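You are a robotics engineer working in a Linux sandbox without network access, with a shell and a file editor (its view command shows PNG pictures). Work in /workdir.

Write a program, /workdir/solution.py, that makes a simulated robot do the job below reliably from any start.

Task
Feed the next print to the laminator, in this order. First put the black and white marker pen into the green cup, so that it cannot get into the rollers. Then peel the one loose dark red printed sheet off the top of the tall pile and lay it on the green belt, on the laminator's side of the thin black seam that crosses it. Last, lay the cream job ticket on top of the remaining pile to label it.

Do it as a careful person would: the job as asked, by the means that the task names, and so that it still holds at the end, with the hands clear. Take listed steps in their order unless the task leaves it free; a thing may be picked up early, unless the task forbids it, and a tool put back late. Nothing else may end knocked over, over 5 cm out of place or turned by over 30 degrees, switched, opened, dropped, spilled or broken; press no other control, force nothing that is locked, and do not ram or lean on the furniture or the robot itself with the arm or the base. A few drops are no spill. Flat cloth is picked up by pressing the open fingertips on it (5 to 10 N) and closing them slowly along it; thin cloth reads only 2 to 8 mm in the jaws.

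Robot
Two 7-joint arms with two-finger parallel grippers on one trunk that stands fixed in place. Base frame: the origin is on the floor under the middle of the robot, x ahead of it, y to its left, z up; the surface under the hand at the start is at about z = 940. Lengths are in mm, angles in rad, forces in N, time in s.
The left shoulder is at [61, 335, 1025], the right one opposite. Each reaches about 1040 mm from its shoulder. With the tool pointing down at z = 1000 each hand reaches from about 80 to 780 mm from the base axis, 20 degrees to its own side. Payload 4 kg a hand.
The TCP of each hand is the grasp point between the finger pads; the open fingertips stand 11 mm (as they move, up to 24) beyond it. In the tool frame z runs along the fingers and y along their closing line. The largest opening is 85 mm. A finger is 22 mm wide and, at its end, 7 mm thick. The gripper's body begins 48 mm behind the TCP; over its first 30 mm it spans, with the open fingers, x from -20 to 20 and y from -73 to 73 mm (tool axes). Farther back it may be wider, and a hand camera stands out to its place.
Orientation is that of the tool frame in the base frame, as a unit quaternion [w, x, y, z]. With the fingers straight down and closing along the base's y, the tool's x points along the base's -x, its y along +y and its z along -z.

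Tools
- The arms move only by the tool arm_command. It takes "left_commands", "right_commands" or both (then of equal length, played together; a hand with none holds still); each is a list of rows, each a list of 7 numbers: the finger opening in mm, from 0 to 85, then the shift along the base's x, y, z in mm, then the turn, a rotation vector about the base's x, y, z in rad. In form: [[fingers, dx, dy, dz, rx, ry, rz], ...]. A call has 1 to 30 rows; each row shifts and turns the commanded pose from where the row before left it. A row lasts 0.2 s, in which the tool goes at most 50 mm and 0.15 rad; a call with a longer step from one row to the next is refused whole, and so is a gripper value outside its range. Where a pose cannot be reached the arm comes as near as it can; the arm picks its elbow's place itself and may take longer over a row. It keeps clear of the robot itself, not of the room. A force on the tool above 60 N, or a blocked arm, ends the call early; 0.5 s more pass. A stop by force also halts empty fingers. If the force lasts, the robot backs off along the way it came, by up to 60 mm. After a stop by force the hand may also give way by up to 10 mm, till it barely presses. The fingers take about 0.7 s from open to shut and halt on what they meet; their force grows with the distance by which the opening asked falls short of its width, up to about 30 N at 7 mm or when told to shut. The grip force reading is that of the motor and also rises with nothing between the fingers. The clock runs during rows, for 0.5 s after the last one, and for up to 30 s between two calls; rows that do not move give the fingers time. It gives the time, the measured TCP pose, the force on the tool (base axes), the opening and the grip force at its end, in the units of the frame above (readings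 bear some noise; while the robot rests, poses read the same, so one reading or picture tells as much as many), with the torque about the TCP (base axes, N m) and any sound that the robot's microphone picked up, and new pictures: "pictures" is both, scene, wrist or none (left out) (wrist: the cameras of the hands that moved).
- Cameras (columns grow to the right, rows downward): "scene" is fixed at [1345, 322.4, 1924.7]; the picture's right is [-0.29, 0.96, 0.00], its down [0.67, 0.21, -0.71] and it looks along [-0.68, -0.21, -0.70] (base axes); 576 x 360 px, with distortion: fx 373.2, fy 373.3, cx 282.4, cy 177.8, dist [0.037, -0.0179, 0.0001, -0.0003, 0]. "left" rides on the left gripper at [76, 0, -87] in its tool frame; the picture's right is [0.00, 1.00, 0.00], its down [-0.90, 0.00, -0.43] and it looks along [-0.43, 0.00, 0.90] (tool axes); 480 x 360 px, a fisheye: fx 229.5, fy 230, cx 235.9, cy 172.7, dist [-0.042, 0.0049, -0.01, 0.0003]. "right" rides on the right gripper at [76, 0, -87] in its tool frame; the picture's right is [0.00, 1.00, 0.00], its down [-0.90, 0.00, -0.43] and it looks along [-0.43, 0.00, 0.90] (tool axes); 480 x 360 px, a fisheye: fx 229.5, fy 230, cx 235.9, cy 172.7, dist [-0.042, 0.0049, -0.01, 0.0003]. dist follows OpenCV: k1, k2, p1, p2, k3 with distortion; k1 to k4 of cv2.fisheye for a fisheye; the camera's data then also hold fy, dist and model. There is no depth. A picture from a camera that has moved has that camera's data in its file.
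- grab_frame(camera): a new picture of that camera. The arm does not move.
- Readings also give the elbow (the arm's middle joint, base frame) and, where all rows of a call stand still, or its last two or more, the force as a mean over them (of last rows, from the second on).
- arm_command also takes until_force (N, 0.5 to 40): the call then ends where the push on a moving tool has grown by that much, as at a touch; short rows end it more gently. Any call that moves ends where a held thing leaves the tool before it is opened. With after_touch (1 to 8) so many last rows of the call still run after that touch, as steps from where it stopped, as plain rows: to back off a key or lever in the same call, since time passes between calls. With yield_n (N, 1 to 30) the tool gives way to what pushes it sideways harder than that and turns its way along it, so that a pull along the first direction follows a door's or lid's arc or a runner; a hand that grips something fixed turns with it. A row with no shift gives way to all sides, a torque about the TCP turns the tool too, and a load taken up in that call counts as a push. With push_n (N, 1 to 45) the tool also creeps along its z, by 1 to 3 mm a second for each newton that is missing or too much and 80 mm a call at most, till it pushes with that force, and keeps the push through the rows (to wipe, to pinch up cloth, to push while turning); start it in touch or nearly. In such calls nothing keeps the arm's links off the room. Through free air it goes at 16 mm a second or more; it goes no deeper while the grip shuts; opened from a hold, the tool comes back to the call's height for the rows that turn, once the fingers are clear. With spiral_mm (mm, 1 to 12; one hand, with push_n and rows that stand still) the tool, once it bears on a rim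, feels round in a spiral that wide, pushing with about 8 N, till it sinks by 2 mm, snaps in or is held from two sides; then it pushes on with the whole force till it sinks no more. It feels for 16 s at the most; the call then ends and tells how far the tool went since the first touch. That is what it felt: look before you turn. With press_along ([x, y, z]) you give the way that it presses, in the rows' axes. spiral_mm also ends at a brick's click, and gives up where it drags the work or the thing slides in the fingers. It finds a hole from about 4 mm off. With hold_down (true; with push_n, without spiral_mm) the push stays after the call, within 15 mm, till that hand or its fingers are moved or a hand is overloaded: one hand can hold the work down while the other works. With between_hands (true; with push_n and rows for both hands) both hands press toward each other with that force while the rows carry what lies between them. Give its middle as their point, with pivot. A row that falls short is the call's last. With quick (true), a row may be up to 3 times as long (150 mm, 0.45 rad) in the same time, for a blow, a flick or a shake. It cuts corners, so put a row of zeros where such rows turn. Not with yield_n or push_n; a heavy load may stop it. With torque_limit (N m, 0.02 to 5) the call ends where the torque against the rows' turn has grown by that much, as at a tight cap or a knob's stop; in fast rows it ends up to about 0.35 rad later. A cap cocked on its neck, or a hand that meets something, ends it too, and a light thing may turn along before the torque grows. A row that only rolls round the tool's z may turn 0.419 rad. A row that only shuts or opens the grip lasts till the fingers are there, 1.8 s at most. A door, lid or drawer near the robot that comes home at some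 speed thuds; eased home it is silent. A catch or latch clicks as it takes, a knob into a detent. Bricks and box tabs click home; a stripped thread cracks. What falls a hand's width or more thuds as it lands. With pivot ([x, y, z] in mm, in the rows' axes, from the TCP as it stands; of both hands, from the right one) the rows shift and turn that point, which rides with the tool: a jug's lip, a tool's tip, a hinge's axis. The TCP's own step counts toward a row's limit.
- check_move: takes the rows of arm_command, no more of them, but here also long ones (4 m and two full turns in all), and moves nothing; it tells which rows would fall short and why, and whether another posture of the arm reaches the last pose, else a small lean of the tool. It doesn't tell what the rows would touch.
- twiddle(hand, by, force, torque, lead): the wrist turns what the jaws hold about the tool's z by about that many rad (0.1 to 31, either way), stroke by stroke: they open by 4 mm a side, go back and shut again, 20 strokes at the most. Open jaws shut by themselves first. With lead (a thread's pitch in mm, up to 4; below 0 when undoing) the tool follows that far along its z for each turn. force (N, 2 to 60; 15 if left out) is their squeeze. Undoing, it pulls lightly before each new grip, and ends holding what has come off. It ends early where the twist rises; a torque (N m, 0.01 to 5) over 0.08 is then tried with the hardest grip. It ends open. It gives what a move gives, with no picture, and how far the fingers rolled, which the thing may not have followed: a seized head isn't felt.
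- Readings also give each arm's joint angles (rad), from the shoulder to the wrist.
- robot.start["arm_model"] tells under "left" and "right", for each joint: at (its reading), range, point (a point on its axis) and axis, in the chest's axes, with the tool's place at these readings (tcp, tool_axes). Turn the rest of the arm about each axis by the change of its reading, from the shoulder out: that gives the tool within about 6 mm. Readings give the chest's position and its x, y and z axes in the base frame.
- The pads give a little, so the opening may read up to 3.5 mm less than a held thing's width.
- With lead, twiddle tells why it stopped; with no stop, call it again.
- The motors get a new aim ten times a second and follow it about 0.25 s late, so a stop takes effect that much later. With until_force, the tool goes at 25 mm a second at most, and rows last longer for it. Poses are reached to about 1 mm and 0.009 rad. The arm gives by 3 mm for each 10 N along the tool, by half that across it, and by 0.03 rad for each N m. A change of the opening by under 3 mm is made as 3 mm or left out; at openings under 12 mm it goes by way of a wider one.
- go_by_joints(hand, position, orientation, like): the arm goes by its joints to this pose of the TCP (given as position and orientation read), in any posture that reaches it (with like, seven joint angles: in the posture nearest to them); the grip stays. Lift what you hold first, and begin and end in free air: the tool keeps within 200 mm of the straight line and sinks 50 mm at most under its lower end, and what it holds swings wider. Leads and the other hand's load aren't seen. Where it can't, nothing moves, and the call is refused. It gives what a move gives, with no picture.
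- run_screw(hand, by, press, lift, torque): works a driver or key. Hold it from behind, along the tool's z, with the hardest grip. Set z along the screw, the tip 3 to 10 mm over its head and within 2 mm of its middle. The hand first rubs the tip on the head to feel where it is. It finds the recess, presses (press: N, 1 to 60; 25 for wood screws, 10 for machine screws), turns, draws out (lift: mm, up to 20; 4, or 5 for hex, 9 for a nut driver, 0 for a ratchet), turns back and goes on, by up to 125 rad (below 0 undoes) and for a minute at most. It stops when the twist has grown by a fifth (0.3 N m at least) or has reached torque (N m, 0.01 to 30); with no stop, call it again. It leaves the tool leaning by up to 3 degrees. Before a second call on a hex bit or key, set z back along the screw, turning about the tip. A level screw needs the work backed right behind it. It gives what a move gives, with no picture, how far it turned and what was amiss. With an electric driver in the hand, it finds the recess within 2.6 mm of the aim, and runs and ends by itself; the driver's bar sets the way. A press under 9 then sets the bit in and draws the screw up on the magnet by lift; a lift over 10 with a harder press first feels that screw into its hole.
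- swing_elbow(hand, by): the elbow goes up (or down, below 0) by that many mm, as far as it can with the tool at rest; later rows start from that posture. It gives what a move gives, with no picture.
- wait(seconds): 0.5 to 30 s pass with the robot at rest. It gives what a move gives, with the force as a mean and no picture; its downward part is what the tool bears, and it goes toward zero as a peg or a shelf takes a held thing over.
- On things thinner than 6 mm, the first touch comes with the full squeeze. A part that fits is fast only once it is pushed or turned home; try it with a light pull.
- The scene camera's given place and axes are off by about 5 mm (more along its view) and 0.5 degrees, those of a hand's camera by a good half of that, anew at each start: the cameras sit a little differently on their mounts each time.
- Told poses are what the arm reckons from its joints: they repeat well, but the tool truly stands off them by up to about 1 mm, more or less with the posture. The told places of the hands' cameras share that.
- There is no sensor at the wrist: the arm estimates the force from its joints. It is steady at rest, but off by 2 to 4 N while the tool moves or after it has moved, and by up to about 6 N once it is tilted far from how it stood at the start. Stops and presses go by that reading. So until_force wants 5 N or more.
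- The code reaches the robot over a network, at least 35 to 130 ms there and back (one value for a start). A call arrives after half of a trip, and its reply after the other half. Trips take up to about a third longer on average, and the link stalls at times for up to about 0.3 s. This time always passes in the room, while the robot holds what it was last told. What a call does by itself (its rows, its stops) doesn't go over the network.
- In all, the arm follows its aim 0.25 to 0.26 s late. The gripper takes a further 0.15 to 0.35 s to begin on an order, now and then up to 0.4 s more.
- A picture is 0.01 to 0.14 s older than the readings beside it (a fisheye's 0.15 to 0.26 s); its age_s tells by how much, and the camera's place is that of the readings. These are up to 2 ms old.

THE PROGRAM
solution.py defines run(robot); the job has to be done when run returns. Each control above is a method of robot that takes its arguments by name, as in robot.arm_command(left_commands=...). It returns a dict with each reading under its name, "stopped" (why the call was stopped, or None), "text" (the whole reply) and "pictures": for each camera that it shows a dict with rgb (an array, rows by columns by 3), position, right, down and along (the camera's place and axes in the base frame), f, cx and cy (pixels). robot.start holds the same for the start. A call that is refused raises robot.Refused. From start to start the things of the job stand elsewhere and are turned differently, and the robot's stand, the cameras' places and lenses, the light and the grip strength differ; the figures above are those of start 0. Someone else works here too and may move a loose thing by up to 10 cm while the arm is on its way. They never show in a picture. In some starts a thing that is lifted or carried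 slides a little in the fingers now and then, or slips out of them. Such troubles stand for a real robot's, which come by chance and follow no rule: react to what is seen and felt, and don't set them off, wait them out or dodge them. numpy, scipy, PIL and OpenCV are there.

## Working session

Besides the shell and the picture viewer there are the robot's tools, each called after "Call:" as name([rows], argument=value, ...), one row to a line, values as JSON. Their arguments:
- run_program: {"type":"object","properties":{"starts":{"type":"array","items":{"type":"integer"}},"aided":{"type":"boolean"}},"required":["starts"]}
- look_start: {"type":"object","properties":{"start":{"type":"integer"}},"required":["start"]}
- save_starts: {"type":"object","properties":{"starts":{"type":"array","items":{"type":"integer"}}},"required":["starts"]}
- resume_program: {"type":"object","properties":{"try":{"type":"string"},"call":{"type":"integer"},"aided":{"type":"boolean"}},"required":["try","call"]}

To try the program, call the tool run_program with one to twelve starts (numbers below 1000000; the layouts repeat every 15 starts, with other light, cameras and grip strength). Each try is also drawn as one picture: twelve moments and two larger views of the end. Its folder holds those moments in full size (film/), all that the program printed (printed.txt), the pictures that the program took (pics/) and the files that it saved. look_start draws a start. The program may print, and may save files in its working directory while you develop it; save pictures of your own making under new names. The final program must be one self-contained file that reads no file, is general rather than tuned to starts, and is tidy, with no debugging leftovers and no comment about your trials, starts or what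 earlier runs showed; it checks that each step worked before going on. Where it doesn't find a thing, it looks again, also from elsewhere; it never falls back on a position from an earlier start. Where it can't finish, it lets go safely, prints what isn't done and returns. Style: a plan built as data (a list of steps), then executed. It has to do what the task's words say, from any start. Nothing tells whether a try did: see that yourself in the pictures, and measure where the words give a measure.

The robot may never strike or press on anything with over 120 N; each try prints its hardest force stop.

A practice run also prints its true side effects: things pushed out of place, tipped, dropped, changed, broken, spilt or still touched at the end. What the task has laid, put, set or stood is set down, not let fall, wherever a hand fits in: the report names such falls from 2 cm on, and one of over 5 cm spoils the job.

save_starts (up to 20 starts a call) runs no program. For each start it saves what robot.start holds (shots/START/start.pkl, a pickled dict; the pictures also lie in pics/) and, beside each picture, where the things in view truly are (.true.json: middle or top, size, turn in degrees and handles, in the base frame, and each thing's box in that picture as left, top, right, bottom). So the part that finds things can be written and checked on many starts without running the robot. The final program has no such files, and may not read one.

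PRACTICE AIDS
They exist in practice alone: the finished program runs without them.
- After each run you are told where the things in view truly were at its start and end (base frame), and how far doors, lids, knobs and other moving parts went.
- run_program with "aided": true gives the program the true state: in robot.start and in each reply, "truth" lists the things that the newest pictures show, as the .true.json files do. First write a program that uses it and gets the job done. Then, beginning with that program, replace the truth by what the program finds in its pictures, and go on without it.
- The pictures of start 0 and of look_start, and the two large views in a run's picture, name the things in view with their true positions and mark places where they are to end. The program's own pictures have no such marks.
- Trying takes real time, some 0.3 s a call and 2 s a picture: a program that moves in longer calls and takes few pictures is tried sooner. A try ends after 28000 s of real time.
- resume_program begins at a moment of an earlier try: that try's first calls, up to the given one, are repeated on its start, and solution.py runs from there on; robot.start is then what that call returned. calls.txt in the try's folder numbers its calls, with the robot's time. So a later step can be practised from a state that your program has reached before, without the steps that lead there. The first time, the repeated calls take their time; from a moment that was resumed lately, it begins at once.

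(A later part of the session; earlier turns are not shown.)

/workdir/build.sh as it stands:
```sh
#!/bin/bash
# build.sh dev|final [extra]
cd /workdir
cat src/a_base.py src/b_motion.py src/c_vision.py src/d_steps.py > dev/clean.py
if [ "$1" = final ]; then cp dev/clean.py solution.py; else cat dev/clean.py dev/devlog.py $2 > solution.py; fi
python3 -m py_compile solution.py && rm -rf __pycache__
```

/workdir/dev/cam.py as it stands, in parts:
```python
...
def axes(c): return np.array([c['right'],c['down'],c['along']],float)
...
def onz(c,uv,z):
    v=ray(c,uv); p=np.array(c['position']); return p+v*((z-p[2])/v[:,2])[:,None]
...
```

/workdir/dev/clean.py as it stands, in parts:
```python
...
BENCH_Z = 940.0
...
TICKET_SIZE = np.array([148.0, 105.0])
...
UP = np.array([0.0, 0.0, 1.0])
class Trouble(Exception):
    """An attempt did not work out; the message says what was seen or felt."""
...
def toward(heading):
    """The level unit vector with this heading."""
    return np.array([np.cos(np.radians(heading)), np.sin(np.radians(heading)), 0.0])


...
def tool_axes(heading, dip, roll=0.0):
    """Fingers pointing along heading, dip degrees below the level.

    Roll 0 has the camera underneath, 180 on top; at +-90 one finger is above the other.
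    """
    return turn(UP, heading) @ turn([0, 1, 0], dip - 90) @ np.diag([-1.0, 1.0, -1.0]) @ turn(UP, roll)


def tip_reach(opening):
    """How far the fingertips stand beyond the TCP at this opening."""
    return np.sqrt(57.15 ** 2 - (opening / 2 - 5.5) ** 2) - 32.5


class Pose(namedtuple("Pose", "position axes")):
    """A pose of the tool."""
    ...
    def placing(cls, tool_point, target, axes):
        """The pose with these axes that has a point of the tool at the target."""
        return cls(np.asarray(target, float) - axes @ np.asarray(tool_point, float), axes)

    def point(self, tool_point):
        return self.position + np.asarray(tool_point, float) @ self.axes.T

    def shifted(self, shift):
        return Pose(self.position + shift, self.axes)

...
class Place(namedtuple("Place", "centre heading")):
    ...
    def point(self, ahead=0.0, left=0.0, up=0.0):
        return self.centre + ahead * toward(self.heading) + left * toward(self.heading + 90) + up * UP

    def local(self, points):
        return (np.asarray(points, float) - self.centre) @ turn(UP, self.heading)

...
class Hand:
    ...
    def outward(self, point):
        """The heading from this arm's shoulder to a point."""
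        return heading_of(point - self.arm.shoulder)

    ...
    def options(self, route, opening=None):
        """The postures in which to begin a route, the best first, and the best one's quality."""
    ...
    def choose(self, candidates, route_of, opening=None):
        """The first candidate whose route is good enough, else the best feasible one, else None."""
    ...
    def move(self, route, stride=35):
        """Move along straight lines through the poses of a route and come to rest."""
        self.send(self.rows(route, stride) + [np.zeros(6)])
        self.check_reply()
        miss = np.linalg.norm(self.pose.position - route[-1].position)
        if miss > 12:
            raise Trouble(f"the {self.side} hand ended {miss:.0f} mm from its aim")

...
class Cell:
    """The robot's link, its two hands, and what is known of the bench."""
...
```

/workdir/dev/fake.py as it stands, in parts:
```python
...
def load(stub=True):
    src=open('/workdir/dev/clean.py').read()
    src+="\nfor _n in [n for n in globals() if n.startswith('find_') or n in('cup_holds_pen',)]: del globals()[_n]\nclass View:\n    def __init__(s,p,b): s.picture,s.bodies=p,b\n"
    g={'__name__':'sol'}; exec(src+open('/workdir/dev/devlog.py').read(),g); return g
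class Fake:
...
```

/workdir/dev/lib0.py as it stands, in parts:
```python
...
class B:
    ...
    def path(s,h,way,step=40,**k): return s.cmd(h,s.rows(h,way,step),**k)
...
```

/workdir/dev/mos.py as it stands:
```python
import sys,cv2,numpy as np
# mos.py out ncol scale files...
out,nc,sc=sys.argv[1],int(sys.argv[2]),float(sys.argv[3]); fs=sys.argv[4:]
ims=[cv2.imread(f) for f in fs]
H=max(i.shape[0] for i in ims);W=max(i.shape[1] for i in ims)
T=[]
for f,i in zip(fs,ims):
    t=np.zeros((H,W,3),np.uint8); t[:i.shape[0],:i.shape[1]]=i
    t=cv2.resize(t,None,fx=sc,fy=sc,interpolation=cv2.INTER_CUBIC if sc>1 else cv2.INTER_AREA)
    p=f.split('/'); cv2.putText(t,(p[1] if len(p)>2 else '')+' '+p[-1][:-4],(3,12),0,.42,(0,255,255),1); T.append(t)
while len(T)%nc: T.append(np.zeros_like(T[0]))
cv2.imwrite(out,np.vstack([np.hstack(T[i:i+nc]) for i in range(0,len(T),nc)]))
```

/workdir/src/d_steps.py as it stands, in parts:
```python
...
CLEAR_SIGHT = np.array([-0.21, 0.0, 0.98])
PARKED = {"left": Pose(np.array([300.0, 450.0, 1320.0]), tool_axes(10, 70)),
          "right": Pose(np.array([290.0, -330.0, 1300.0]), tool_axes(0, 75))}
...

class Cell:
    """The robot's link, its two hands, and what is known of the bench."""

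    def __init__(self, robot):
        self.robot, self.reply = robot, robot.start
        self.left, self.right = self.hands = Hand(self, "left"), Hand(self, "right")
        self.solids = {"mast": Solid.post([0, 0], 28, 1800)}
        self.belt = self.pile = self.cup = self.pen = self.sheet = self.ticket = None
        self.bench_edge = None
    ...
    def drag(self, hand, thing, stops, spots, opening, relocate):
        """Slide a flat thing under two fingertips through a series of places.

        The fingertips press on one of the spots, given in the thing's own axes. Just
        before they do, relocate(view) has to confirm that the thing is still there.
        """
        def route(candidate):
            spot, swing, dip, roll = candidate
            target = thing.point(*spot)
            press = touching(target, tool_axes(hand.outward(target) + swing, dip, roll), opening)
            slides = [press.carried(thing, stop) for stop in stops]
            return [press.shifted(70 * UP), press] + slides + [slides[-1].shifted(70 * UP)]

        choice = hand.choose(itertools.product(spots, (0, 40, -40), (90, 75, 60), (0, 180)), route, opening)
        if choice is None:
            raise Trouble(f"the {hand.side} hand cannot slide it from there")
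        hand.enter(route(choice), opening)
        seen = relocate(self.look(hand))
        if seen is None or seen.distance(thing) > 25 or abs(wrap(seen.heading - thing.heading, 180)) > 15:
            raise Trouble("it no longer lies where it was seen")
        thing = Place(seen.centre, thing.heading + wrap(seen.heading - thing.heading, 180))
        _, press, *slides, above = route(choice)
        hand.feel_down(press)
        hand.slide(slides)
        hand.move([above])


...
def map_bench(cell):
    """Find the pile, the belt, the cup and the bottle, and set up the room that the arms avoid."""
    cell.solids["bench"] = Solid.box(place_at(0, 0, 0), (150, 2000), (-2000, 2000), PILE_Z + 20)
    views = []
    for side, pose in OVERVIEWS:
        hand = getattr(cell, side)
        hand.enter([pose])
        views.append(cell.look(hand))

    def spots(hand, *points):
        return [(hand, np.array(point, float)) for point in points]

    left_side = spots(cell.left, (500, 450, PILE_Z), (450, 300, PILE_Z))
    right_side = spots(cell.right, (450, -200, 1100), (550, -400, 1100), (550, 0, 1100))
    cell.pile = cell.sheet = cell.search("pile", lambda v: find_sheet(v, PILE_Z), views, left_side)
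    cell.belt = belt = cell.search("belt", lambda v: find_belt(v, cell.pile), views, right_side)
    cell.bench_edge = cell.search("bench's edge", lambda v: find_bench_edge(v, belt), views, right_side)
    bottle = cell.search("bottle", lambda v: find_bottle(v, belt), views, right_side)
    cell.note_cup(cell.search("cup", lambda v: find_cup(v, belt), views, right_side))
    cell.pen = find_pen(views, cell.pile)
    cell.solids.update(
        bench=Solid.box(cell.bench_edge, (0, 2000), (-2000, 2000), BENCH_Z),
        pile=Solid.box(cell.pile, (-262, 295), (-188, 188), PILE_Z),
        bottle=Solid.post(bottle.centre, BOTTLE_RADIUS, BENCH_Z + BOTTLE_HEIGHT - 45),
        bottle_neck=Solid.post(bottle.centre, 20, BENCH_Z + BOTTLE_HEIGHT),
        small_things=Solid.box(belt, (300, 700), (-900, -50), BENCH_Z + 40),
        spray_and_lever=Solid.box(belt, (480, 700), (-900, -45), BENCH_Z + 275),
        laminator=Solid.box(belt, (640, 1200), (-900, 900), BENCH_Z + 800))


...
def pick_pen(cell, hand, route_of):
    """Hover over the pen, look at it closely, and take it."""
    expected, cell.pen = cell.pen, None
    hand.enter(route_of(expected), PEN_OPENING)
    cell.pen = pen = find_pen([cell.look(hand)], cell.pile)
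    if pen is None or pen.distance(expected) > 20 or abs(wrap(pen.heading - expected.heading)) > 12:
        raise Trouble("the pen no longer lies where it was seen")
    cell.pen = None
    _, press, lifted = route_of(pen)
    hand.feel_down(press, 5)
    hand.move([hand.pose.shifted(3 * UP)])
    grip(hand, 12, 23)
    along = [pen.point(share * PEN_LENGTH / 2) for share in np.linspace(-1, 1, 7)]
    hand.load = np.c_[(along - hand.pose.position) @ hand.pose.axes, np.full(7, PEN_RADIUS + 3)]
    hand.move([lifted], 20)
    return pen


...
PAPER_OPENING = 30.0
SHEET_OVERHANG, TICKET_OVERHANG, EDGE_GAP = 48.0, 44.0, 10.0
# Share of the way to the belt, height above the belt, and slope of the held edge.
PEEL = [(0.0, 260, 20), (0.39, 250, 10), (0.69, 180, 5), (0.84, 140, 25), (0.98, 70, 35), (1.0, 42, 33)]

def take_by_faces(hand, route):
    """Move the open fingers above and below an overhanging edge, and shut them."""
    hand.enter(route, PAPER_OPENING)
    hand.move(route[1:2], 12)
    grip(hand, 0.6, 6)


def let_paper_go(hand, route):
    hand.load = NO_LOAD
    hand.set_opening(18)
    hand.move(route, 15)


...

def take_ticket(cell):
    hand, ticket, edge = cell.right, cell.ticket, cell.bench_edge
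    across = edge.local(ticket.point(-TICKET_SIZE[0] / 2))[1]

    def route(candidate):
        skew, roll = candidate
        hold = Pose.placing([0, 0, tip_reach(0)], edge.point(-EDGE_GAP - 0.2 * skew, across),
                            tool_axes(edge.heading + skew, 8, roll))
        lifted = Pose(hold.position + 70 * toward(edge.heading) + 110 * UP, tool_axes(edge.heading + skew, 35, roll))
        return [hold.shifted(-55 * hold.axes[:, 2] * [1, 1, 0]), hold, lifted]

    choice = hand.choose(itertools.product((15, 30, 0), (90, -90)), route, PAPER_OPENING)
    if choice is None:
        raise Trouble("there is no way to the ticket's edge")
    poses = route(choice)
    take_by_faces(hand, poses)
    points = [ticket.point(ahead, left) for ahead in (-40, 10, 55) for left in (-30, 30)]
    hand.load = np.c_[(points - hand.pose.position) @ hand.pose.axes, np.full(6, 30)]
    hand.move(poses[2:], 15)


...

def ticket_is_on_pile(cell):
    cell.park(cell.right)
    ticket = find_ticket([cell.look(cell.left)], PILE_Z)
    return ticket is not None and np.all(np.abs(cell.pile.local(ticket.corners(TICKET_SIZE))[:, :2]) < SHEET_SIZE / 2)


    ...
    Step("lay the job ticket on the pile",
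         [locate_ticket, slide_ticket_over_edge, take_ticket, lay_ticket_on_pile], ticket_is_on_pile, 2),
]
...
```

```bash
cd /workdir && python3 - <<'EOF'
import re
s=open('src/d_steps.py').read()
a=s.index('PARKED = '); b=s.index('class Cell')
s=s[:a]+'''PARKED = {"left": Pose(np.array([280.0, 450.0, 1340.0]), tool_axes(0, 52, 180)),
          "right": Pose(np.array([220.0, -330.0, 1320.0]), tool_axes(10, 55, 180))}
OVERVIEWS = [("right", PARKED["right"]),
             ("left", Pose(np.array([340.0, 130.0, 1300.0]), tool_axes(-20, 55, 180))),
             ("left", PARKED["left"]),
             ("right", Pose(np.array([350.0, -170.0, 1290.0]), tool_axes(15, 55, 180)))]


'''+s[b:]
s=s.replace("(0.98, 70, 35), (1.0, 42, 33)]","(0.98, 72, 38), (1.0, 45, 42)]")
s=s.replace("(300, 700), (-900, -50), BENCH_Z + 40)","(300, 700), (-900, -55), BENCH_Z + 33)")
s=s.replace("(0, 40, -40), (90, 75, 60), (0, 180)), route","(0, 40, -40), (75, 90, 60), (180, 0)), route")
open('src/d_steps.py','w').write(s)
EOF
./build.sh dev; OMP_NUM_THREADS=1 python3 dev/dbg.py 0 | cut -c1-200 | grep -v find_
```

```text
      truth marker pen [593.0, -3.0, 949.0] 15.0 0  
      truth green plastic cup [465.0, -203.0, 1015.0] 24.0 0  
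      truth printed sheet [576.0, 448.0, 1161.0]   1161.0 1.0
      truth job ticket [300.0, -230.0, 940.0]   940.0 1.0
      truth water bottle [495.0, -335.0, 1056.0] -90.0 0  
raise_hands
   #1 1.7 arm l p=[617.2, 193.8, 1269.7] F=0 w=85.0 q=[-0.0, 0.3, -0.5, 0.9, 0.2, 1.4, 2.8] clr=254   ['']
   #2 3.4 arm r p=[373.6, -335.3, 1270.0] F=0 w=85.0 q=[1.4, -0.5, 0.5, 1.5, 0.7, 1.7, 2.4] clr=189   ['']
map_bench
   #3 8.5 arm r p=[220.0, -330.0, 1320.0] F=0 w=85.0 q=[0.2, -0.6, 0.1, 1.5, 0.0, 1.7, 0.1] clr=88   ['']
   #4 9.2 arm r p=[220.0, -330.0, 1320.0] F=0 w=85.0 q=[0.2, -0.6, 0.1, 1.5, 0.0, 1.7, 0.1] clr=88 {'pictures': 'wrist'}  ['']
   #5 16.5 go_ l p=[340.0, 130.0, 1300.0] F=0 w=85.0 q=[-0.8, -0.5, -0.6, 1.4, -0.6, 1.6, 0.3] clr=72 like0.00   ['']
   #6 17.2 arm l p=[340.0, 130.0, 1300.0] F=0 w=85.0 q=[-0.8, -0.5, -0.6, 1.4, -0.6, 1.6, 0.3] clr=72 {'pictures': 'wrist'}  ['']
   #7 19.9 arm l p=[280.0, 450.0, 1340.0] F=0 w=85.0 q=[-0.7, -0.4, 0.2, 1.4, -0.4, 1.7, 0.8] clr=68   ['']
   #8 20.6 arm l p=[280.0, 450.0, 1340.0] F=0 w=85.0 q=[-0.7, -0.4, 0.2, 1.4, -0.4, 1.7, 0.8] clr=68 {'pictures': 'wrist'}  ['']
   #9 22.5 arm r p=[350.0, -170.0, 1290.0] F=0 w=85.0 q=[0.1, -0.3, -0.3, 1.5, 0.0, 1.4, -0.2] clr=67   ['']
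   #10 23.2 arm r p=[350.0, -170.0, 1290.0] F=0 w=85.0 q=[0.1, -0.3, -0.3, 1.5, 0.0, 1.4, -0.2] clr=67 {'pictures': 'wrist'}  ['']
<lambda>
Done: survey the bench
locate_pen
bring_pen_into_reach
take_pen
   #11 24.3 arm r p=[350.0, -170.0, 1290.0] F=0 w=40.0 q=[0.1, -0.3, -0.3, 1.5, 0.0, 1.4, -0.2] clr=98   ['']
   #12 27.2 arm r p=[533.2, -19.0, 1023.1] F=0 w=40.0 q=[0.2, 0.4, -0.7, 2.0, 1.6, 0.7, -1.8] clr=63   ['']
   #13 27.9 arm r p=[533.2, -19.0, 1023.1] F=0 w=40.0 q=[0.2, 0.4, -0.7, 2.0, 1.6, 0.7, -1.8] clr=63 {'pictures': 'wrist'}  ['']
   #14 29.2 arm r p=[533.2, -19.1, 972.1] F=0 w=40.0 q=[0.3, 0.5, -0.7, 2.1, 1.8, 0.7, -2.1] clr=44   ['']
   #15 30.3 arm r p=[533.2, -19.0, 961.6] F=0 w=40.0 q=[0.3, 0.5, -0.7, 2.1, 1.9, 0.7, -2.1] clr=33 {'until_force': 5} STOP ['']
   #16 31.2 arm r p=[533.2, -18.9, 964.6] F=0 w=40.0 q=[0.3, 0.5, -0.7, 2.1, 1.9, 0.7, -2.1] clr=36   ['']
   #17 32.3 arm r p=[533.2, -18.9, 964.6] F=0 w=17.0 q=[0.3, 0.5, -0.7, 2.1, 1.9, 0.7, -2.1] clr=36   ['']
   #18 33.8 arm r p=[533.3, -19.1, 1033.0] F=0 w=17.0 q=[0.2, 0.3, -0.7, 2.0, 1.5, 0.6, -1.8] clr=71   ['']
stand_pen_in_cup
   #19 36.4 go_ r p=[562.8, -196.6, 1174.6] F=0 w=17.0 q=[0.1, 0.2, -0.5, 1.6, 0.7, 1.1, -2.0] clr=95 like0.00   ['']
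   #20 39.1 go_ r p=[445.9, -172.8, 1321.5] F=0 w=17.0 q=[-0.0, -0.0, -0.4, 1.1, -0.0, 1.5, -2.3] clr=143 like0.00   ['']
   #21 40.4 go_ r p=[471.4, -196.2, 1245.0] F=0 w=17.0 q=[-0.2, 0.0, -0.3, 1.3, -0.3, 1.4, -2.4] clr=127 like0.00   ['']
   #22 41.1 arm r p=[471.4, -196.2, 1245.0] F=0 w=17.0 q=[-0.2, 0.0, -0.3, 1.3, -0.3, 1.4, -2.4] clr=127 {'pictures': 'wrist'}  ['']
   #23 43.2 arm r p=[468.8, -199.1, 1130.0] F=0 w=17.0 q=[-0.3, 0.0, -0.3, 1.7, -0.4, 1.1, -2.2] clr=46   ['']
   #24 45.7 arm r p=[464.6, -203.6, 1082.0] F=0 w=17.0 q=[-0.3, 0.0, -0.3, 1.9, -0.4, 0.9, -2.2] clr=18 {'until_force': 5}  ['']
   #25 46.8 arm r p=[464.6, -203.6, 1082.0] F=0 w=30.0 q=[-0.3, 0.0, -0.3, 1.9, -0.4, 0.9, -2.2] clr=18   ['']
      truth marker pen [466.9, -201.0, 1018.3] -133 0  
   #26 48.5 arm r p=[464.7, -203.6, 1151.9] F=0 w=30.0 q=[-0.3, -0.0, -0.3, 1.7, -0.4, 1.2, -2.3] clr=50   ['']
pen_is_in_cup
   #27 50.2 arm r p=[442.5, -163.6, 1223.7] F=0 w=30.0 q=[0.1, 0.2, -0.6, 1.1, 0.3, 1.7, -2.6] clr=133   ['']
   #28 50.9 arm r p=[442.5, -163.6, 1223.7] F=0 w=30.0 q=[0.1, 0.2, -0.6, 1.1, 0.3, 1.7, -2.6] clr=133 {'pictures': 'wrist'}  ['']
    cup_holds_pen [6] True  0.0s
Done: put the marker pen into the cup
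slide_sheet_over_edge
   #29 52.0 arm l p=[280.0, 450.0, 1340.0] F=0 w=70.0 q=[-0.7, -0.4, 0.2, 1.4, -0.4, 1.7, 0.8] clr=151   ['']
   #30 54.1 arm l p=[472.2, 452.7, 1248.7] F=0 w=70.0 q=[-0.6, 0.1, -0.4, 1.1, 0.1, 1.7, -0.0] clr=121   ['']
   #31 54.8 arm l p=[472.2, 452.7, 1248.7] F=0 w=70.0 q=[-0.6, 0.1, -0.4, 1.1, 0.1, 1.7, -0.0] clr=121 {'pictures': 'wrist'}  ['']
   #32 56.1 arm l p=[472.1, 452.7, 1189.7] F=0 w=70.0 q=[-0.6, 0.1, -0.4, 1.3, 0.0, 1.5, -0.0] clr=62   ['']
   #33 57.4 arm l p=[472.2, 452.7, 1175.4] F=0 w=70.0 q=[-0.6, 0.1, -0.4, 1.4, 0.0, 1.4, -0.0] clr=47 {'until_force': 5} STOP ['']
   #34 59.3 arm l p=[470.6, 404.8, 1175.4] F=0 w=70.0 q=[-0.5, 0.1, -0.4, 1.4, 0.1, 1.4, -0.2] clr=47 {'push_n': 6}  ['']
      truth printed sheet [574.7, 400.0, 1160.5]   1161.0 1.0
   #35 60.6 arm l p=[470.9, 404.7, 1248.7] F=0 w=70.0 q=[-0.5, 0.1, -0.4, 1.1, 0.1, 1.7, -0.2] clr=121   ['']
   #36 62.7 arm l p=[280.0, 450.0, 1340.0] F=0 w=70.0 q=[-0.7, -0.4, 0.2, 1.4, -0.4, 1.7, 0.8] clr=148   ['']
   #37 63.4 arm l p=[280.0, 450.0, 1340.0] F=0 w=70.0 q=[-0.7, -0.4, 0.2, 1.4, -0.4, 1.7, 0.8] clr=148 {'pictures': 'wrist'}  ['']
peel_sheet_onto_belt
   #38 68.3 go_ r p=[392.6, 66.0, 1147.9] F=0 w=30.0 q=[0.3, 0.4, -0.2, 1.3, -0.7, 1.5, -1.0] clr=120 like0.00   ['']
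   #39 73.1 go_ r p=[568.6, 173.9, 1160.0] F=0 w=30.0 q=[0.4, 0.7, 0.1, 1.4, -1.7, 1.2, 0.5] clr=65 like0.00   ['']
   #40 74.8 arm r p=[569.9, 228.7, 1160.0] F=0 w=30.0 q=[0.5, 0.7, 0.1, 1.3, -1.8, 1.1, 0.5] clr=65   ['']
   #41 75.9 arm r p=[569.9, 228.7, 1160.0] F=0 w=1.6 q=[0.5, 0.7, 0.1, 1.3, -1.8, 1.1, 0.5] clr=65   ['']
   #42 82.4 arm r p=[689.1, -62.4, 1068.8] F=0 w=1.6 q=[0.1, 0.9, 0.3, 0.9, -1.3, 1.6, 0.2] clr=46   ['']
   #43 84.5 arm r p=[707.8, -108.7, 985.2] F=0 w=1.6 q=[0.2, 1.0, 0.4, 0.8, -1.1, 1.6, 0.2] clr=14   ['']
   #44 85.6 arm r p=[707.8, -108.7, 985.2] F=0 w=18.0 q=[0.2, 1.0, 0.4, 0.8, -1.1, 1.6, 0.2] clr=14   ['']
      truth printed sheet [708.0, 62.7, 940.0]   1161.0 1.0
   #45 87.7 arm r p=[708.0, -146.3, 1067.0] F=0 w=18.0 q=[0.1, 0.9, 0.4, 0.6, -1.1, 1.7, 0.1] clr=54   ['']
sheet_is_on_belt
   #46 90.4 arm r p=[506.3, -35.3, 1284.5] F=0 w=18.0 q=[1.0, 0.2, 0.6, 1.0, -0.2, 1.4, 0.1] clr=133   ['']
   #47 91.1 arm r p=[506.3, -35.3, 1284.5] F=0 w=18.0 q=[1.0, 0.2, 0.6, 1.0, -0.2, 1.4, 0.1] clr=133 {'pictures': 'wrist'}  ['']
Done: lay the printed sheet on the belt
locate_ticket
   #48 94.4 arm r p=[164.0, -290.9, 1208.1] F=0 w=18.0 q=[1.1, -0.8, -0.1, 1.8, 0.3, 1.7, -0.7] clr=134   ['']
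   #49 95.1 arm r p=[164.0, -290.9, 1208.1] F=0 w=18.0 q=[1.1, -0.8, -0.1, 1.8, 0.3, 1.7, -0.7] clr=134 {'pictures': 'wrist'}  ['']
slide_ticket_over_edge
   #50 96.2 arm r p=[164.0, -290.9, 1208.1] F=0 w=45.0 q=[1.1, -0.8, -0.1, 1.8, 0.3, 1.7, -0.7] clr=134   ['']
   #51 99.6 go_ r p=[244.2, -216.3, 1075.5] F=0 w=45.0 q=[1.5, -0.2, 1.0, 1.9, -0.0, 1.5, -1.6] clr=111 like0.00   ['']
   #52 103.1 go_ r p=[321.9, -232.4, 1032.1] F=0 w=45.0 q=[2.0, 0.3, 2.0, 2.0, -0.3, 1.3, -2.6] clr=72 like0.00   ['']
   #53 103.8 arm r p=[321.9, -232.4, 1032.1] F=0 w=45.0 q=[2.0, 0.3, 2.0, 2.0, -0.3, 1.3, -2.6] clr=72 {'pictures': 'wrist'}  ['']
   #54 105.1 arm r p=[321.8, -232.4, 973.0] F=0 w=45.0 q=[1.8, 0.3, 1.8, 2.1, -0.3, 1.1, -2.6] clr=62   ['']
   #55 106.4 arm r p=[321.8, -232.4, 958.7] F=0 w=45.0 q=[1.7, 0.3, 1.7, 2.2, -0.3, 1.1, -2.6] clr=53 {'until_force': 5} STOP ['']
   #56 112.9 arm r p=[244.4, -528.4, 958.7] F=0 w=45.0 q=[1.5, -0.0, 2.4, 2.2, 0.0, 1.0, -1.8] clr=53 {'push_n': 6}  ['']
      truth job ticket [222.6, -528.6, 940.0]   940.0 1.0
   #57 114.4 arm r p=[201.7, -568.2, 958.7] F=0 w=45.0 q=[1.4, -0.0, 2.5, 2.1, 0.0, 1.0, -1.6] clr=53 {'push_n': 6}  ['']
      truth job ticket [180.1, -568.6, 940.0]   940.0 1.0
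   #58 115.7 arm r p=[202.0, -568.6, 1032.0] F=0 w=45.0 q=[1.4, 0.1, 2.5, 2.0, -0.1, 1.2, -1.5] clr=126   ['']
   #59 116.4 arm r p=[202.0, -568.6, 1032.0] F=0 w=45.0 q=[1.4, 0.1, 2.5, 2.0, -0.1, 1.2, -1.5] clr=126 {'pictures': 'wrist'}  ['']
take_ticket
   #60 117.5 arm r p=[202.0, -568.6, 1032.0] F=0 w=30.0 q=[1.4, 0.1, 2.5, 2.0, -0.1, 1.2, -1.5] clr=126   ['']
   #61 119.6 go_ r p=[98.1, -598.7, 1003.6] F=0 w=30.0 q=[0.8, -0.5, 2.7, 1.8, -0.3, 1.6, -1.9] clr=109 like0.00   ['']
   #62 121.6 go_ r p=[61.1, -588.9, 943.4] F=0 w=30.0 q=[0.4, -1.0, 2.5, 1.9, -0.3, 1.5, -2.2] clr=121 like0.00   ['']
   #63 123.3 arm r p=[113.5, -574.7, 943.4] F=0 w=30.0 q=[0.4, -1.0, 2.5, 2.0, -0.4, 1.4, -2.1] clr=69   ['']
   #64 124.4 arm r p=[113.5, -574.7, 943.4] F=0 w=1.6 q=[0.4, -1.0, 2.5, 2.0, -0.4, 1.4, -2.1] clr=69   ['']
   #65 126.9 arm r p=[183.7, -574.8, 1053.4] F=0 w=1.6 q=[0.5, -0.3, 2.3, 2.1, -0.6, 1.4, -2.4] clr=106   ['']
lay_ticket_on_pile
   #66 129.8 go_ r p=[574.6, -617.7, 1362.5] F=0 w=1.6 q=[0.6, -0.0, 1.4, 1.7, -1.4, 0.7, -2.1] clr=141 like0.00   ['']
   #67 132.8 go_ r p=[738.6, -163.3, 1500.1] F=0 w=1.6 q=[0.7, 0.2, 0.5, 1.3, -2.1, -0.1, -1.9] clr=132 like0.00   ['']
   #68 135.7 go_ r p=[423.4, 306.7, 1312.0] F=0 w=1.6 q=[0.9, 0.5, -0.3, 0.9, -2.9, -0.9, -1.7] clr=95 like0.00   ['']
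   #69 138.6 arm r p=[443.0, 341.5, 1187.0] F=0 w=1.6 q=[0.9, 0.5, -0.3, 1.1, -2.8, -0.5, -1.8] clr=11   ['']
   #70 139.7 arm r p=[443.0, 341.5, 1187.0] F=0 w=18.0 q=[0.9, 0.5, -0.3, 1.1, -2.8, -0.5, -1.8] clr=11   ['']
      truth job ticket [485.2, 393.2, 1161.0]   940.0 1.0
   #71 141.8 arm r p=[422.5, 304.9, 1255.0] F=0 w=18.0 q=[0.9, 0.4, -0.3, 1.1, -2.9, -0.7, -1.7] clr=86   ['']
ticket_is_on_pile
   #72 145.0 go_ r p=[457.8, 145.5, 1629.5] F=0 w=18.0 q=[0.6, 0.1, -0.2, 1.2, -1.9, 0.1, -1.1] clr=113 like0.00   ['']
   #73 148.2 go_ r p=[312.3, 32.2, 1548.2] F=0 w=18.0 q=[0.4, -0.3, -0.1, 1.3, -0.9, 0.9, -0.5] clr=88 like0.00   ['']
   #74 151.4 go_ r p=[220.0, -330.0, 1320.0] F=0 w=18.0 q=[0.2, -0.6, 0.1, 1.5, 0.0, 1.7, 0.1] clr=156 like0.00   ['']
   #75 152.1 arm l p=[280.0, 450.0, 1340.0] F=0 w=70.0 q=[-0.7, -0.4, 0.2, 1.4, -0.4, 1.7, 0.8] clr=148 {'pictures': 'wrist'}  ['']
Done: lay the job ticket on the pile
wall 9 cpu 9
```

```bash
cd /workdir && cat > dev/tk.py <<'EOF'
import sys; sys.path.insert(0,'dev')
from fake import *
from dbg import explain
import itertools
g=load(); globals().update({k:g[k] for k in('Pose','tool_axes','Solid','place_at','Cell','toward','UP','tip_reach')})
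for st in (0,9):
  f=Fake(g,st); cell=Cell(f)
  with contextlib.redirect_stdout(io.StringIO()):
    g['_note'](f.start); g['raise_hands'](cell); g['map_bench'](cell)
  h=cell.right; edge=cell.bench_edge
  across=edge.local(h.arm.shoulder)[1]-240
  for skew,roll,zc,dip,hd in itertools.product((15,30),(90,-90),(140,220),(35,45),(0,30)):
    hold=Pose.placing([0,0,tip_reach(0)],edge.point(-10-.2*skew,across),tool_axes(skew,8,roll))
    lifted=Pose(hold.position+70*toward(0)+110*UP,tool_axes(skew,35,roll))
    v1=Pose(edge.point(110,-120,zc),tool_axes(hd+20,dip,roll))
    v2=Pose(edge.point(130,150,zc+60),tool_axes(55,dip,roll))
    t=cell.pile.point(-90,-90,27); H=h.outward(t); down=Pose(t,tool_axes(H,35,roll))
    r=[hold.shifted(-55*hold.axes[:,2]*[1,1,0]),hold,lifted,v1,v2,down.shifted(90*UP-120*toward(H)),down.shifted(50*UP)]
    P,q=h.options(r,18)
    print(st,skew,roll,zc,dip,hd,'%.2f'%q,P[0].round(1).tolist() if P else '')
EOF
OMP_NUM_THREADS=1 python3 dev/tk.py
```

```text
0 15 90 140 35 0 -0.00 
0 15 90 140 35 30 -0.00 
0 15 90 140 45 0 0.13 [0.2, -2.1, 1.1, 1.9, 0.5, 1.6, 2.6]
0 15 90 140 45 30 0.37 [0.1, -2.0, 1.3, 1.9, 0.5, 1.6, 2.7]
0 15 90 220 35 0 0.48 [0.1, -2.0, 1.3, 1.9, 0.5, 1.6, 2.8]
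0 15 90 220 35 30 0.65 [0.1, -1.9, 1.4, 1.9, 0.4, 1.5, 2.8]
0 15 90 220 45 0 0.65 [0.1, -1.9, 1.4, 1.9, 0.4, 1.5, 2.8]
0 15 90 220 45 30 0.65 [0.1, -1.9, 1.4, 1.9, 0.4, 1.5, 2.8]
0 15 -90 140 35 0 -0.00 
0 15 -90 140 35 30 -0.00 
0 15 -90 140 45 0 0.13 [0.2, -2.1, 1.1, 1.9, 0.5, 1.6, -0.5]
0 15 -90 140 45 30 0.37 [0.1, -2.0, 1.3, 1.9, 0.5, 1.6, -0.4]
0 15 -90 220 35 0 0.48 [0.1, -2.0, 1.3, 1.9, 0.5, 1.6, -0.4]
0 15 -90 220 35 30 0.76 [0.1, -1.8, 1.4, 1.9, 0.4, 1.5, -0.2]
0 15 -90 220 45 0 0.68 [0.1, -1.9, 1.3, 1.9, 0.4, 1.5, -0.3]
0 15 -90 220 45 30 0.94 [0.1, -1.8, 1.4, 1.9, 0.4, 1.5, -0.2]
0 30 90 140 35 0 -0.00 
0 30 90 140 35 30 -0.00 
0 30 90 140 45 0 0.14 [0.4, -1.9, 1.3, 1.7, 0.4, 1.8, 2.9]
0 30 90 140 45 30 0.37 [0.4, -1.9, 1.3, 1.7, 0.4, 1.8, 2.9]
0 30 90 220 35 0 0.51 [0.4, -1.9, 1.3, 1.7, 0.4, 1.8, 2.9]
0 30 90 220 35 30 0.57 [0.4, -1.9, 1.3, 1.7, 0.4, 1.8, 2.9]
0 30 90 220 45 0 0.57 [0.4, -1.9, 1.3, 1.7, 0.4, 1.8, 2.9]
0 30 90 220 45 30 0.57 [0.4, -1.9, 1.3, 1.7, 0.4, 1.8, 2.9]
0 30 -90 140 35 0 -0.00 
0 30 -90 140 35 30 -0.00 
0 30 -90 140 45 0 0.14 [0.4, -2.0, 1.1, 1.7, 0.5, 1.8, -0.4]
0 30 -90 140 45 30 0.38 [0.4, -1.9, 1.2, 1.7, 0.4, 1.8, -0.3]
0 30 -90 220 35 0 0.52 [0.4, -1.9, 1.2, 1.7, 0.4, 1.8, -0.3]
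0 30 -90 220 35 30 0.79 [0.3, -1.8, 1.4, 1.7, 0.3, 1.7, -0.1]
0 30 -90 220 45 0 0.76 [0.3, -1.8, 1.4, 1.7, 0.3, 1.7, -0.1]
0 30 -90 220 45 30 1.00 [0.3, -1.8, 1.4, 1.7, 0.3, 1.7, -0.1]
9 15 90 140 35 0 -0.00 
9 15 90 140 35 30 0.25 [0.2, -1.9, 1.4, 2.0, 0.5, 1.4, 2.8]
9 15 90 140 45 0 0.24 [0.2, -1.9, 1.4, 2.0, 0.5, 1.4, 2.8]
9 15 90 140 45 30 0.63 [0.2, -1.9, 1.4, 2.0, 0.5, 1.4, 2.8]
9 15 90 220 35 0 0.54 [0.2, -1.9, 1.4, 2.0, 0.5, 1.4, 2.8]
9 15 90 220 35 30 0.67 [0.2, -1.9, 1.4, 2.0, 0.5, 1.4, 2.8]
9 15 90 220 45 0 0.67 [0.2, -1.9, 1.4, 2.0, 0.5, 1.4, 2.8]
9 15 90 220 45 30 0.67 [0.2, -1.9, 1.4, 2.0, 0.5, 1.4, 2.8]
9 15 -90 140 35 0 -0.00 
9 15 -90 140 35 30 0.35 [0.2, -2.0, 1.3, 2.0, 0.5, 1.4, -0.4]
9 15 -90 140 45 0 0.23 [0.2, -2.0, 1.3, 2.0, 0.5, 1.4, -0.4]
9 15 -90 140 45 30 0.66 [0.1, -1.8, 1.5, 2.0, 0.4, 1.3, -0.2]
9 15 -90 220 35 0 0.54 [0.2, -2.0, 1.3, 2.0, 0.5, 1.4, -0.4]
9 15 -90 220 35 30 0.98 [0.1, -1.8, 1.5, 2.0, 0.4, 1.3, -0.2]
9 15 -90 220 45 0 0.75 [0.1, -1.8, 1.5, 2.0, 0.4, 1.3, -0.2]
9 15 -90 220 45 30 0.98 [0.1, -1.8, 1.5, 2.0, 0.4, 1.3, -0.2]
9 30 90 140 35 0 -0.01 
9 30 90 140 35 30 0.25 [0.4, -2.0, 1.3, 1.8, 0.5, 1.6, 2.8]
9 30 90 140 45 0 0.24 [0.4, -2.0, 1.3, 1.8, 0.5, 1.6, 2.8]
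9 30 90 140 45 30 0.55 [0.4, -2.0, 1.3, 1.8, 0.5, 1.6, 2.8]
9 30 90 220 35 0 0.55 [0.4, -2.0, 1.3, 1.8, 0.5, 1.6, 2.8]
9 30 90 220 35 30 0.55 [0.4, -2.0, 1.3, 1.8, 0.5, 1.6, 2.8]
9 30 90 220 45 0 0.55 [0.4, -2.0, 1.3, 1.8, 0.5, 1.6, 2.8]
9 30 90 220 45 30 0.55 [0.4, -2.0, 1.3, 1.8, 0.5, 1.6, 2.8]
9 30 -90 140 35 0 -0.00 
9 30 -90 140 35 30 0.35 [0.5, -2.0, 1.2, 1.8, 0.5, 1.7, -0.5]
9 30 -90 140 45 0 0.31 [0.4, -1.9, 1.3, 1.8, 0.5, 1.6, -0.3]
9 30 -90 140 45 30 0.66 [0.4, -1.9, 1.3, 1.8, 0.5, 1.6, -0.3]
9 30 -90 220 35 0 0.59 [0.4, -2.0, 1.3, 1.8, 0.5, 1.6, -0.3]
9 30 -90 220 35 30 1.00 [0.4, -1.8, 1.5, 1.8, 0.3, 1.5, -0.1]
9 30 -90 220 45 0 0.87 [0.4, -1.8, 1.4, 1.8, 0.4, 1.6, -0.2]
9 30 -90 220 45 30 1.00 [0.4, -1.8, 1.5, 1.8, 0.3, 1.5, -0.1]
```

```bash
cd /workdir && python3 dev/mos.py /tmp/m.png 2 1.3 shots/0/pics/000_scene.png shots/1/pics/000_scene.png shots/2/pics/000_scene.png shots/3/pics/000_scene.png && python3 - <<'EOF'
import sys; sys.path.insert(0,'dev')
from cam import *
c=load('shots/0/pics/000_scene.png')
print(onz(c,[[420,88],[330,66],[560,112],[140,100],[60,115]],0))
EOF
```

```text
[[-2086.1   654.9     0. ]
 [-2262.2  -263.6     0. ]
 [-2022.6  1838.9    -0. ]
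 [-1111.2 -1807.9     0. ]
 [ -695.7 -2335.6     0. ]]
```

View /tmp/m.png

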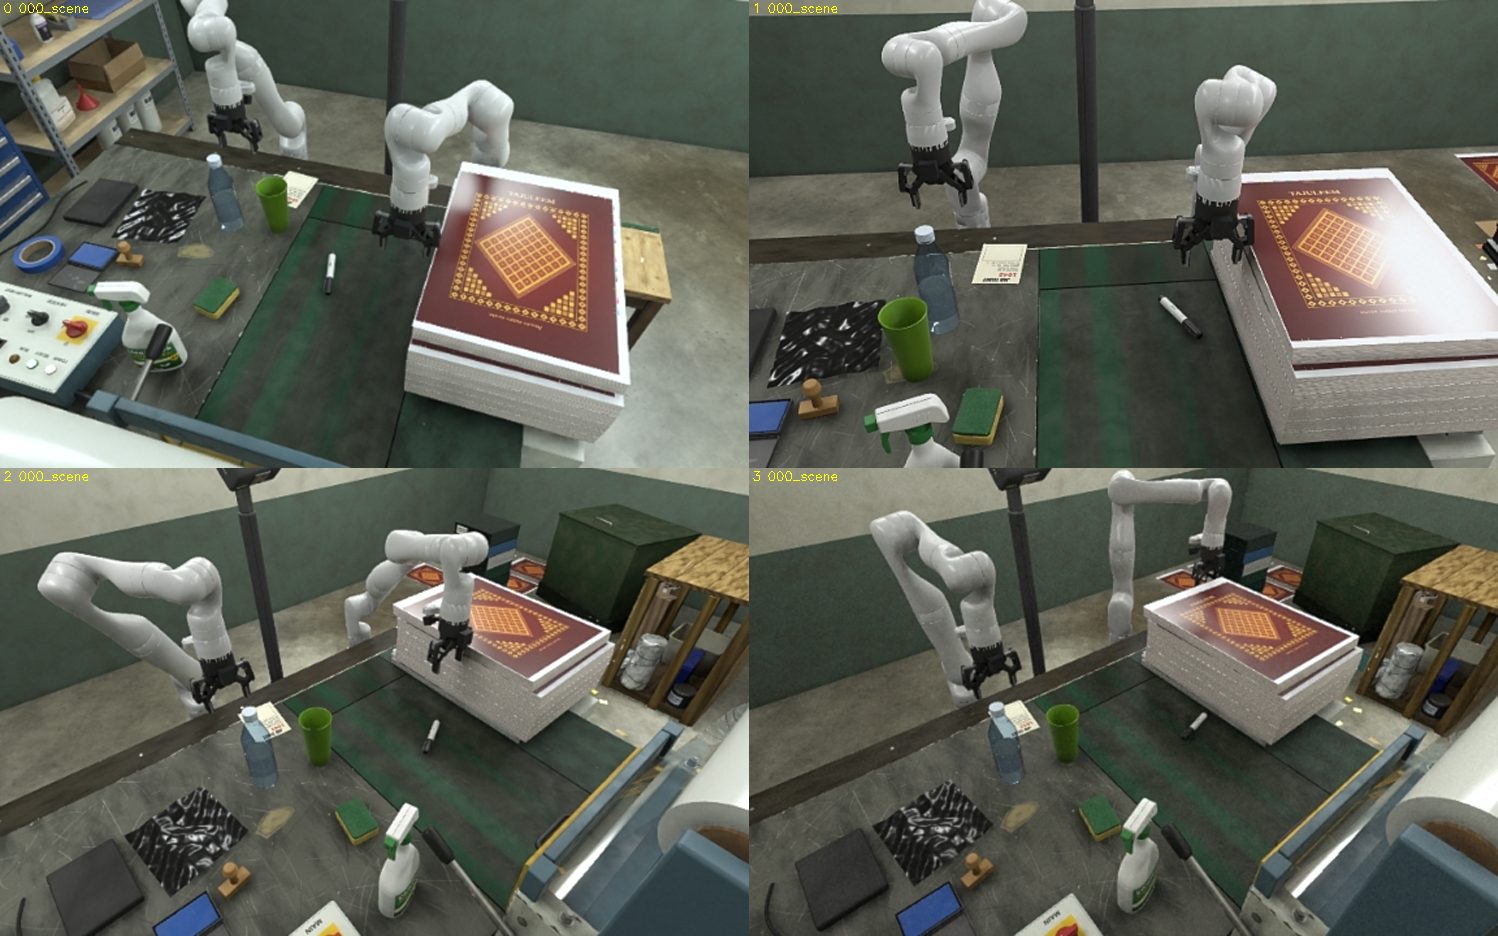

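```bash
cd /workdir && python3 - <<'EOF'
s=open('src/d_steps.py').read()
a=s.index('def take_ticket'); b=s.index('def ticket_is_on_pile')
s=s[:a]+'''def carry_ticket_to_pile(cell):
    hand, ticket, edge = cell.right, cell.ticket, cell.bench_edge
    across = edge.local(ticket.point(-TICKET_SIZE[0] / 2))[1]

    def route(candidate):
        skew, roll, spot = candidate
        hold = Pose.placing([0, 0, tip_reach(0)], edge.point(-EDGE_GAP - 0.2 * skew, across),
                            tool_axes(edge.heading + skew, 8, roll))
        target = cell.pile.point(*spot, 28)
        heading = hand.outward(target)
        down = Pose(target, tool_axes(heading, 35, roll))
        back = down.shifted(-42 * toward(heading) + 8 * UP)
        return [hold.shifted(-55 * hold.axes[:, 2] * [1, 1, 0]), hold,
                Pose(hold.position + 70 * toward(edge.heading) + 110 * UP, tool_axes(edge.heading + skew, 35, roll)),
                Pose(edge.point(110, -120, 250), tool_axes(edge.heading + 50, 45, roll)),
                Pose(edge.point(130, 150, 320), tool_axes(edge.heading + 55, 40, roll)),
                down.shifted(110 * UP - 100 * toward(heading)), down.shifted(70 * UP - 20 * toward(heading)),
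                down, back, back.shifted(60 * UP)]

    choice = hand.choose(itertools.product((30, 15), (-90, 90), ((-90, -90), (-130, -100))), route, PAPER_OPENING)
    if choice is None:
        raise Trouble("there is no way from the ticket's edge to the pile")
    poses = route(choice)
    take_by_faces(hand, poses)
    hand.move(poses[2:3], 15)
    hand.move(poses[3:-3], 28)
    hand.move(poses[-3:-2], 12)
    let_paper_go(hand, poses[-2:])


'''+s[b:]
s=s.replace("take_ticket, lay_ticket_on_pile]","carry_ticket_to_pile]")
open('src/d_steps.py','w').write(s)
EOF
./build.sh dev; export OMP_NUM_THREADS=1; (python3 dev/fake.py 0 1 2 3 4 5 6 7 > /tmp/a.txt &  python3 dev/fake.py 8 9 10 11 12 13 14 > /tmp/b.txt; wait); cat /tmp/a.txt /tmp/b.txt
```

```text
start 0  t=153 minclr=11 joints=14 wall 6 cpu 6
start 1  t=165 minclr=12 joints=22 wall 5 cpu 11Traceback (most recent call last):
  File "/workdir/dev/fake.py", line 74, in <module>
    for a in sys.argv[1:]: print(attempt(int(a),len(sys.argv)==2),flush=True)
                                 ~~~~~~~^^^^^^^^^^^^^^^^^^^^^^^^^
  File "/workdir/dev/fake.py", line 67, in attempt
    with contextlib.redirect_stdout(out): g['run'](f)
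                                          ~~~~~~~~^^^
  File "<string>", line 935, in run
  File "<string>", line 856, in run
  File "<string>", line 844, in carry_out
  File "<string>", line 929, in g
  File "<string>", line 640, in bring_pen_into_reach
  File "<string>", line 608, in pick_pen
ValueError: too many values to unpack (expected 3)
Traceback (most recent call last):
  File "/workdir/dev/fake.py", line 74, in <module>
    for a in sys.argv[1:]: print(attempt(int(a),len(sys.argv)==2),flush=True)
                                 ~~~~~~~^^^^^^^^^^^^^^^^^^^^^^^^^
  File "/workdir/dev/fake.py", line 67, in attempt
    with contextlib.redirect_stdout(out): g['run'](f)
                                          ~~~~~~~~^^^
  File "<string>", line 935, in run
  File "<string>", line 856, in run
  File "<string>", line 844, in carry_out
  File "<string>", line 929, in g
  File "<string>", line 640, in bring_pen_into_reach
  File "<string>", line 608, in pick_pen
ValueError: too many values to unpack (expected 3)
```

```bash
cd /workdir && sed -i 's/    _, press, lifted = route_of(pen)/    press, lifted = route_of(pen)[1:3]/' src/d_steps.py && ./build.sh dev; export OMP_NUM_THREADS=1; (python3 dev/fake.py 0 1 2 3 4 5 6 7 > /tmp/a.txt &  python3 dev/fake.py 8 9 10 11 12 13 14 > /tmp/b.txt; wait); cat /tmp/a.txt /tmp/b.txt
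```

```text
start 0  t=153 minclr=11 joints=14 wall 8 cpu 8
start 1  t=165 minclr=12 joints=22 wall 7 cpu 14
start 2  t=182 minclr=11 joints=19 wall 10 cpu 24
start 3  t=143 minclr=12 joints=13 wall 8 cpu 31
start 4  t=164 minclr=12 joints=14 wall 8 cpu 39
start 5  t=143 minclr=12 joints=10 wall 7 cpu 46
start 6  t=155 minclr=12 joints=16 wall 7 cpu 52
start 7  t=173 minclr=11 joints=19 wall 10 cpu 62
start 8  t=168 minclr=12 joints=13 wall 7 cpu 7
start 9  t=93 minclr=18 joints=10 lay the printed sheet on the belt: there is no way from the pile to the belt | Not done: lay the printed sheet on the belt; lay the job ticket on the pile | wall 3 cpu 10
start 10  t=168 minclr=12 joints=12 wall 9 cpu 18
start 11  t=151 minclr=12 joints=9 wall 7 cpu 25
start 12  t=149 minclr=12 joints=15 wall 8 cpu 32
start 13  t=162 minclr=12 joints=15 wall 8 cpu 40
start 14  t=143 minclr=12 joints=14 wall 7 cpu 47
```

```bash
cd /workdir; OMP_NUM_THREADS=1 python3 dev/dbg.py 9 | cut -c1-220 | sed -n '/^peel_sheet/,$p'
```

```text
Traceback (most recent call last):
  File "/workdir/dev/dbg.py", line 27, in <module>
    g['run'](f)
    ~~~~~~~~^^^
  File "<string>", line 935, in run
  File "<string>", line 856, in run
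  File "<string>", line 844, in carry_out
  File "<string>", line 929, in g
  File "<string>", line 621, in bring_pen_into_reach
  File "<string>", line 592, in choose_end
  File "/workdir/dev/dbg.py", line 24, in choose
    for x in c[:2]: print(x); explain(g,self,route_of(x),opening)
                              ~~~~~~~^^^^^^^^^^^^^^^^^^^^^^^^^^^^
  File "/workdir/dev/dbg.py", line 12, in explain
    P,arr=arm.solve(pose,P); ok&=arr
          ~~~~~~~~~^^^^^^^^
  File "<string>", line 184, in solve
    return umr_maximum(a, axis, None, out, keepdims, initial, where)
ValueError: zero-size array to reduction operation maximum which has no identity
```

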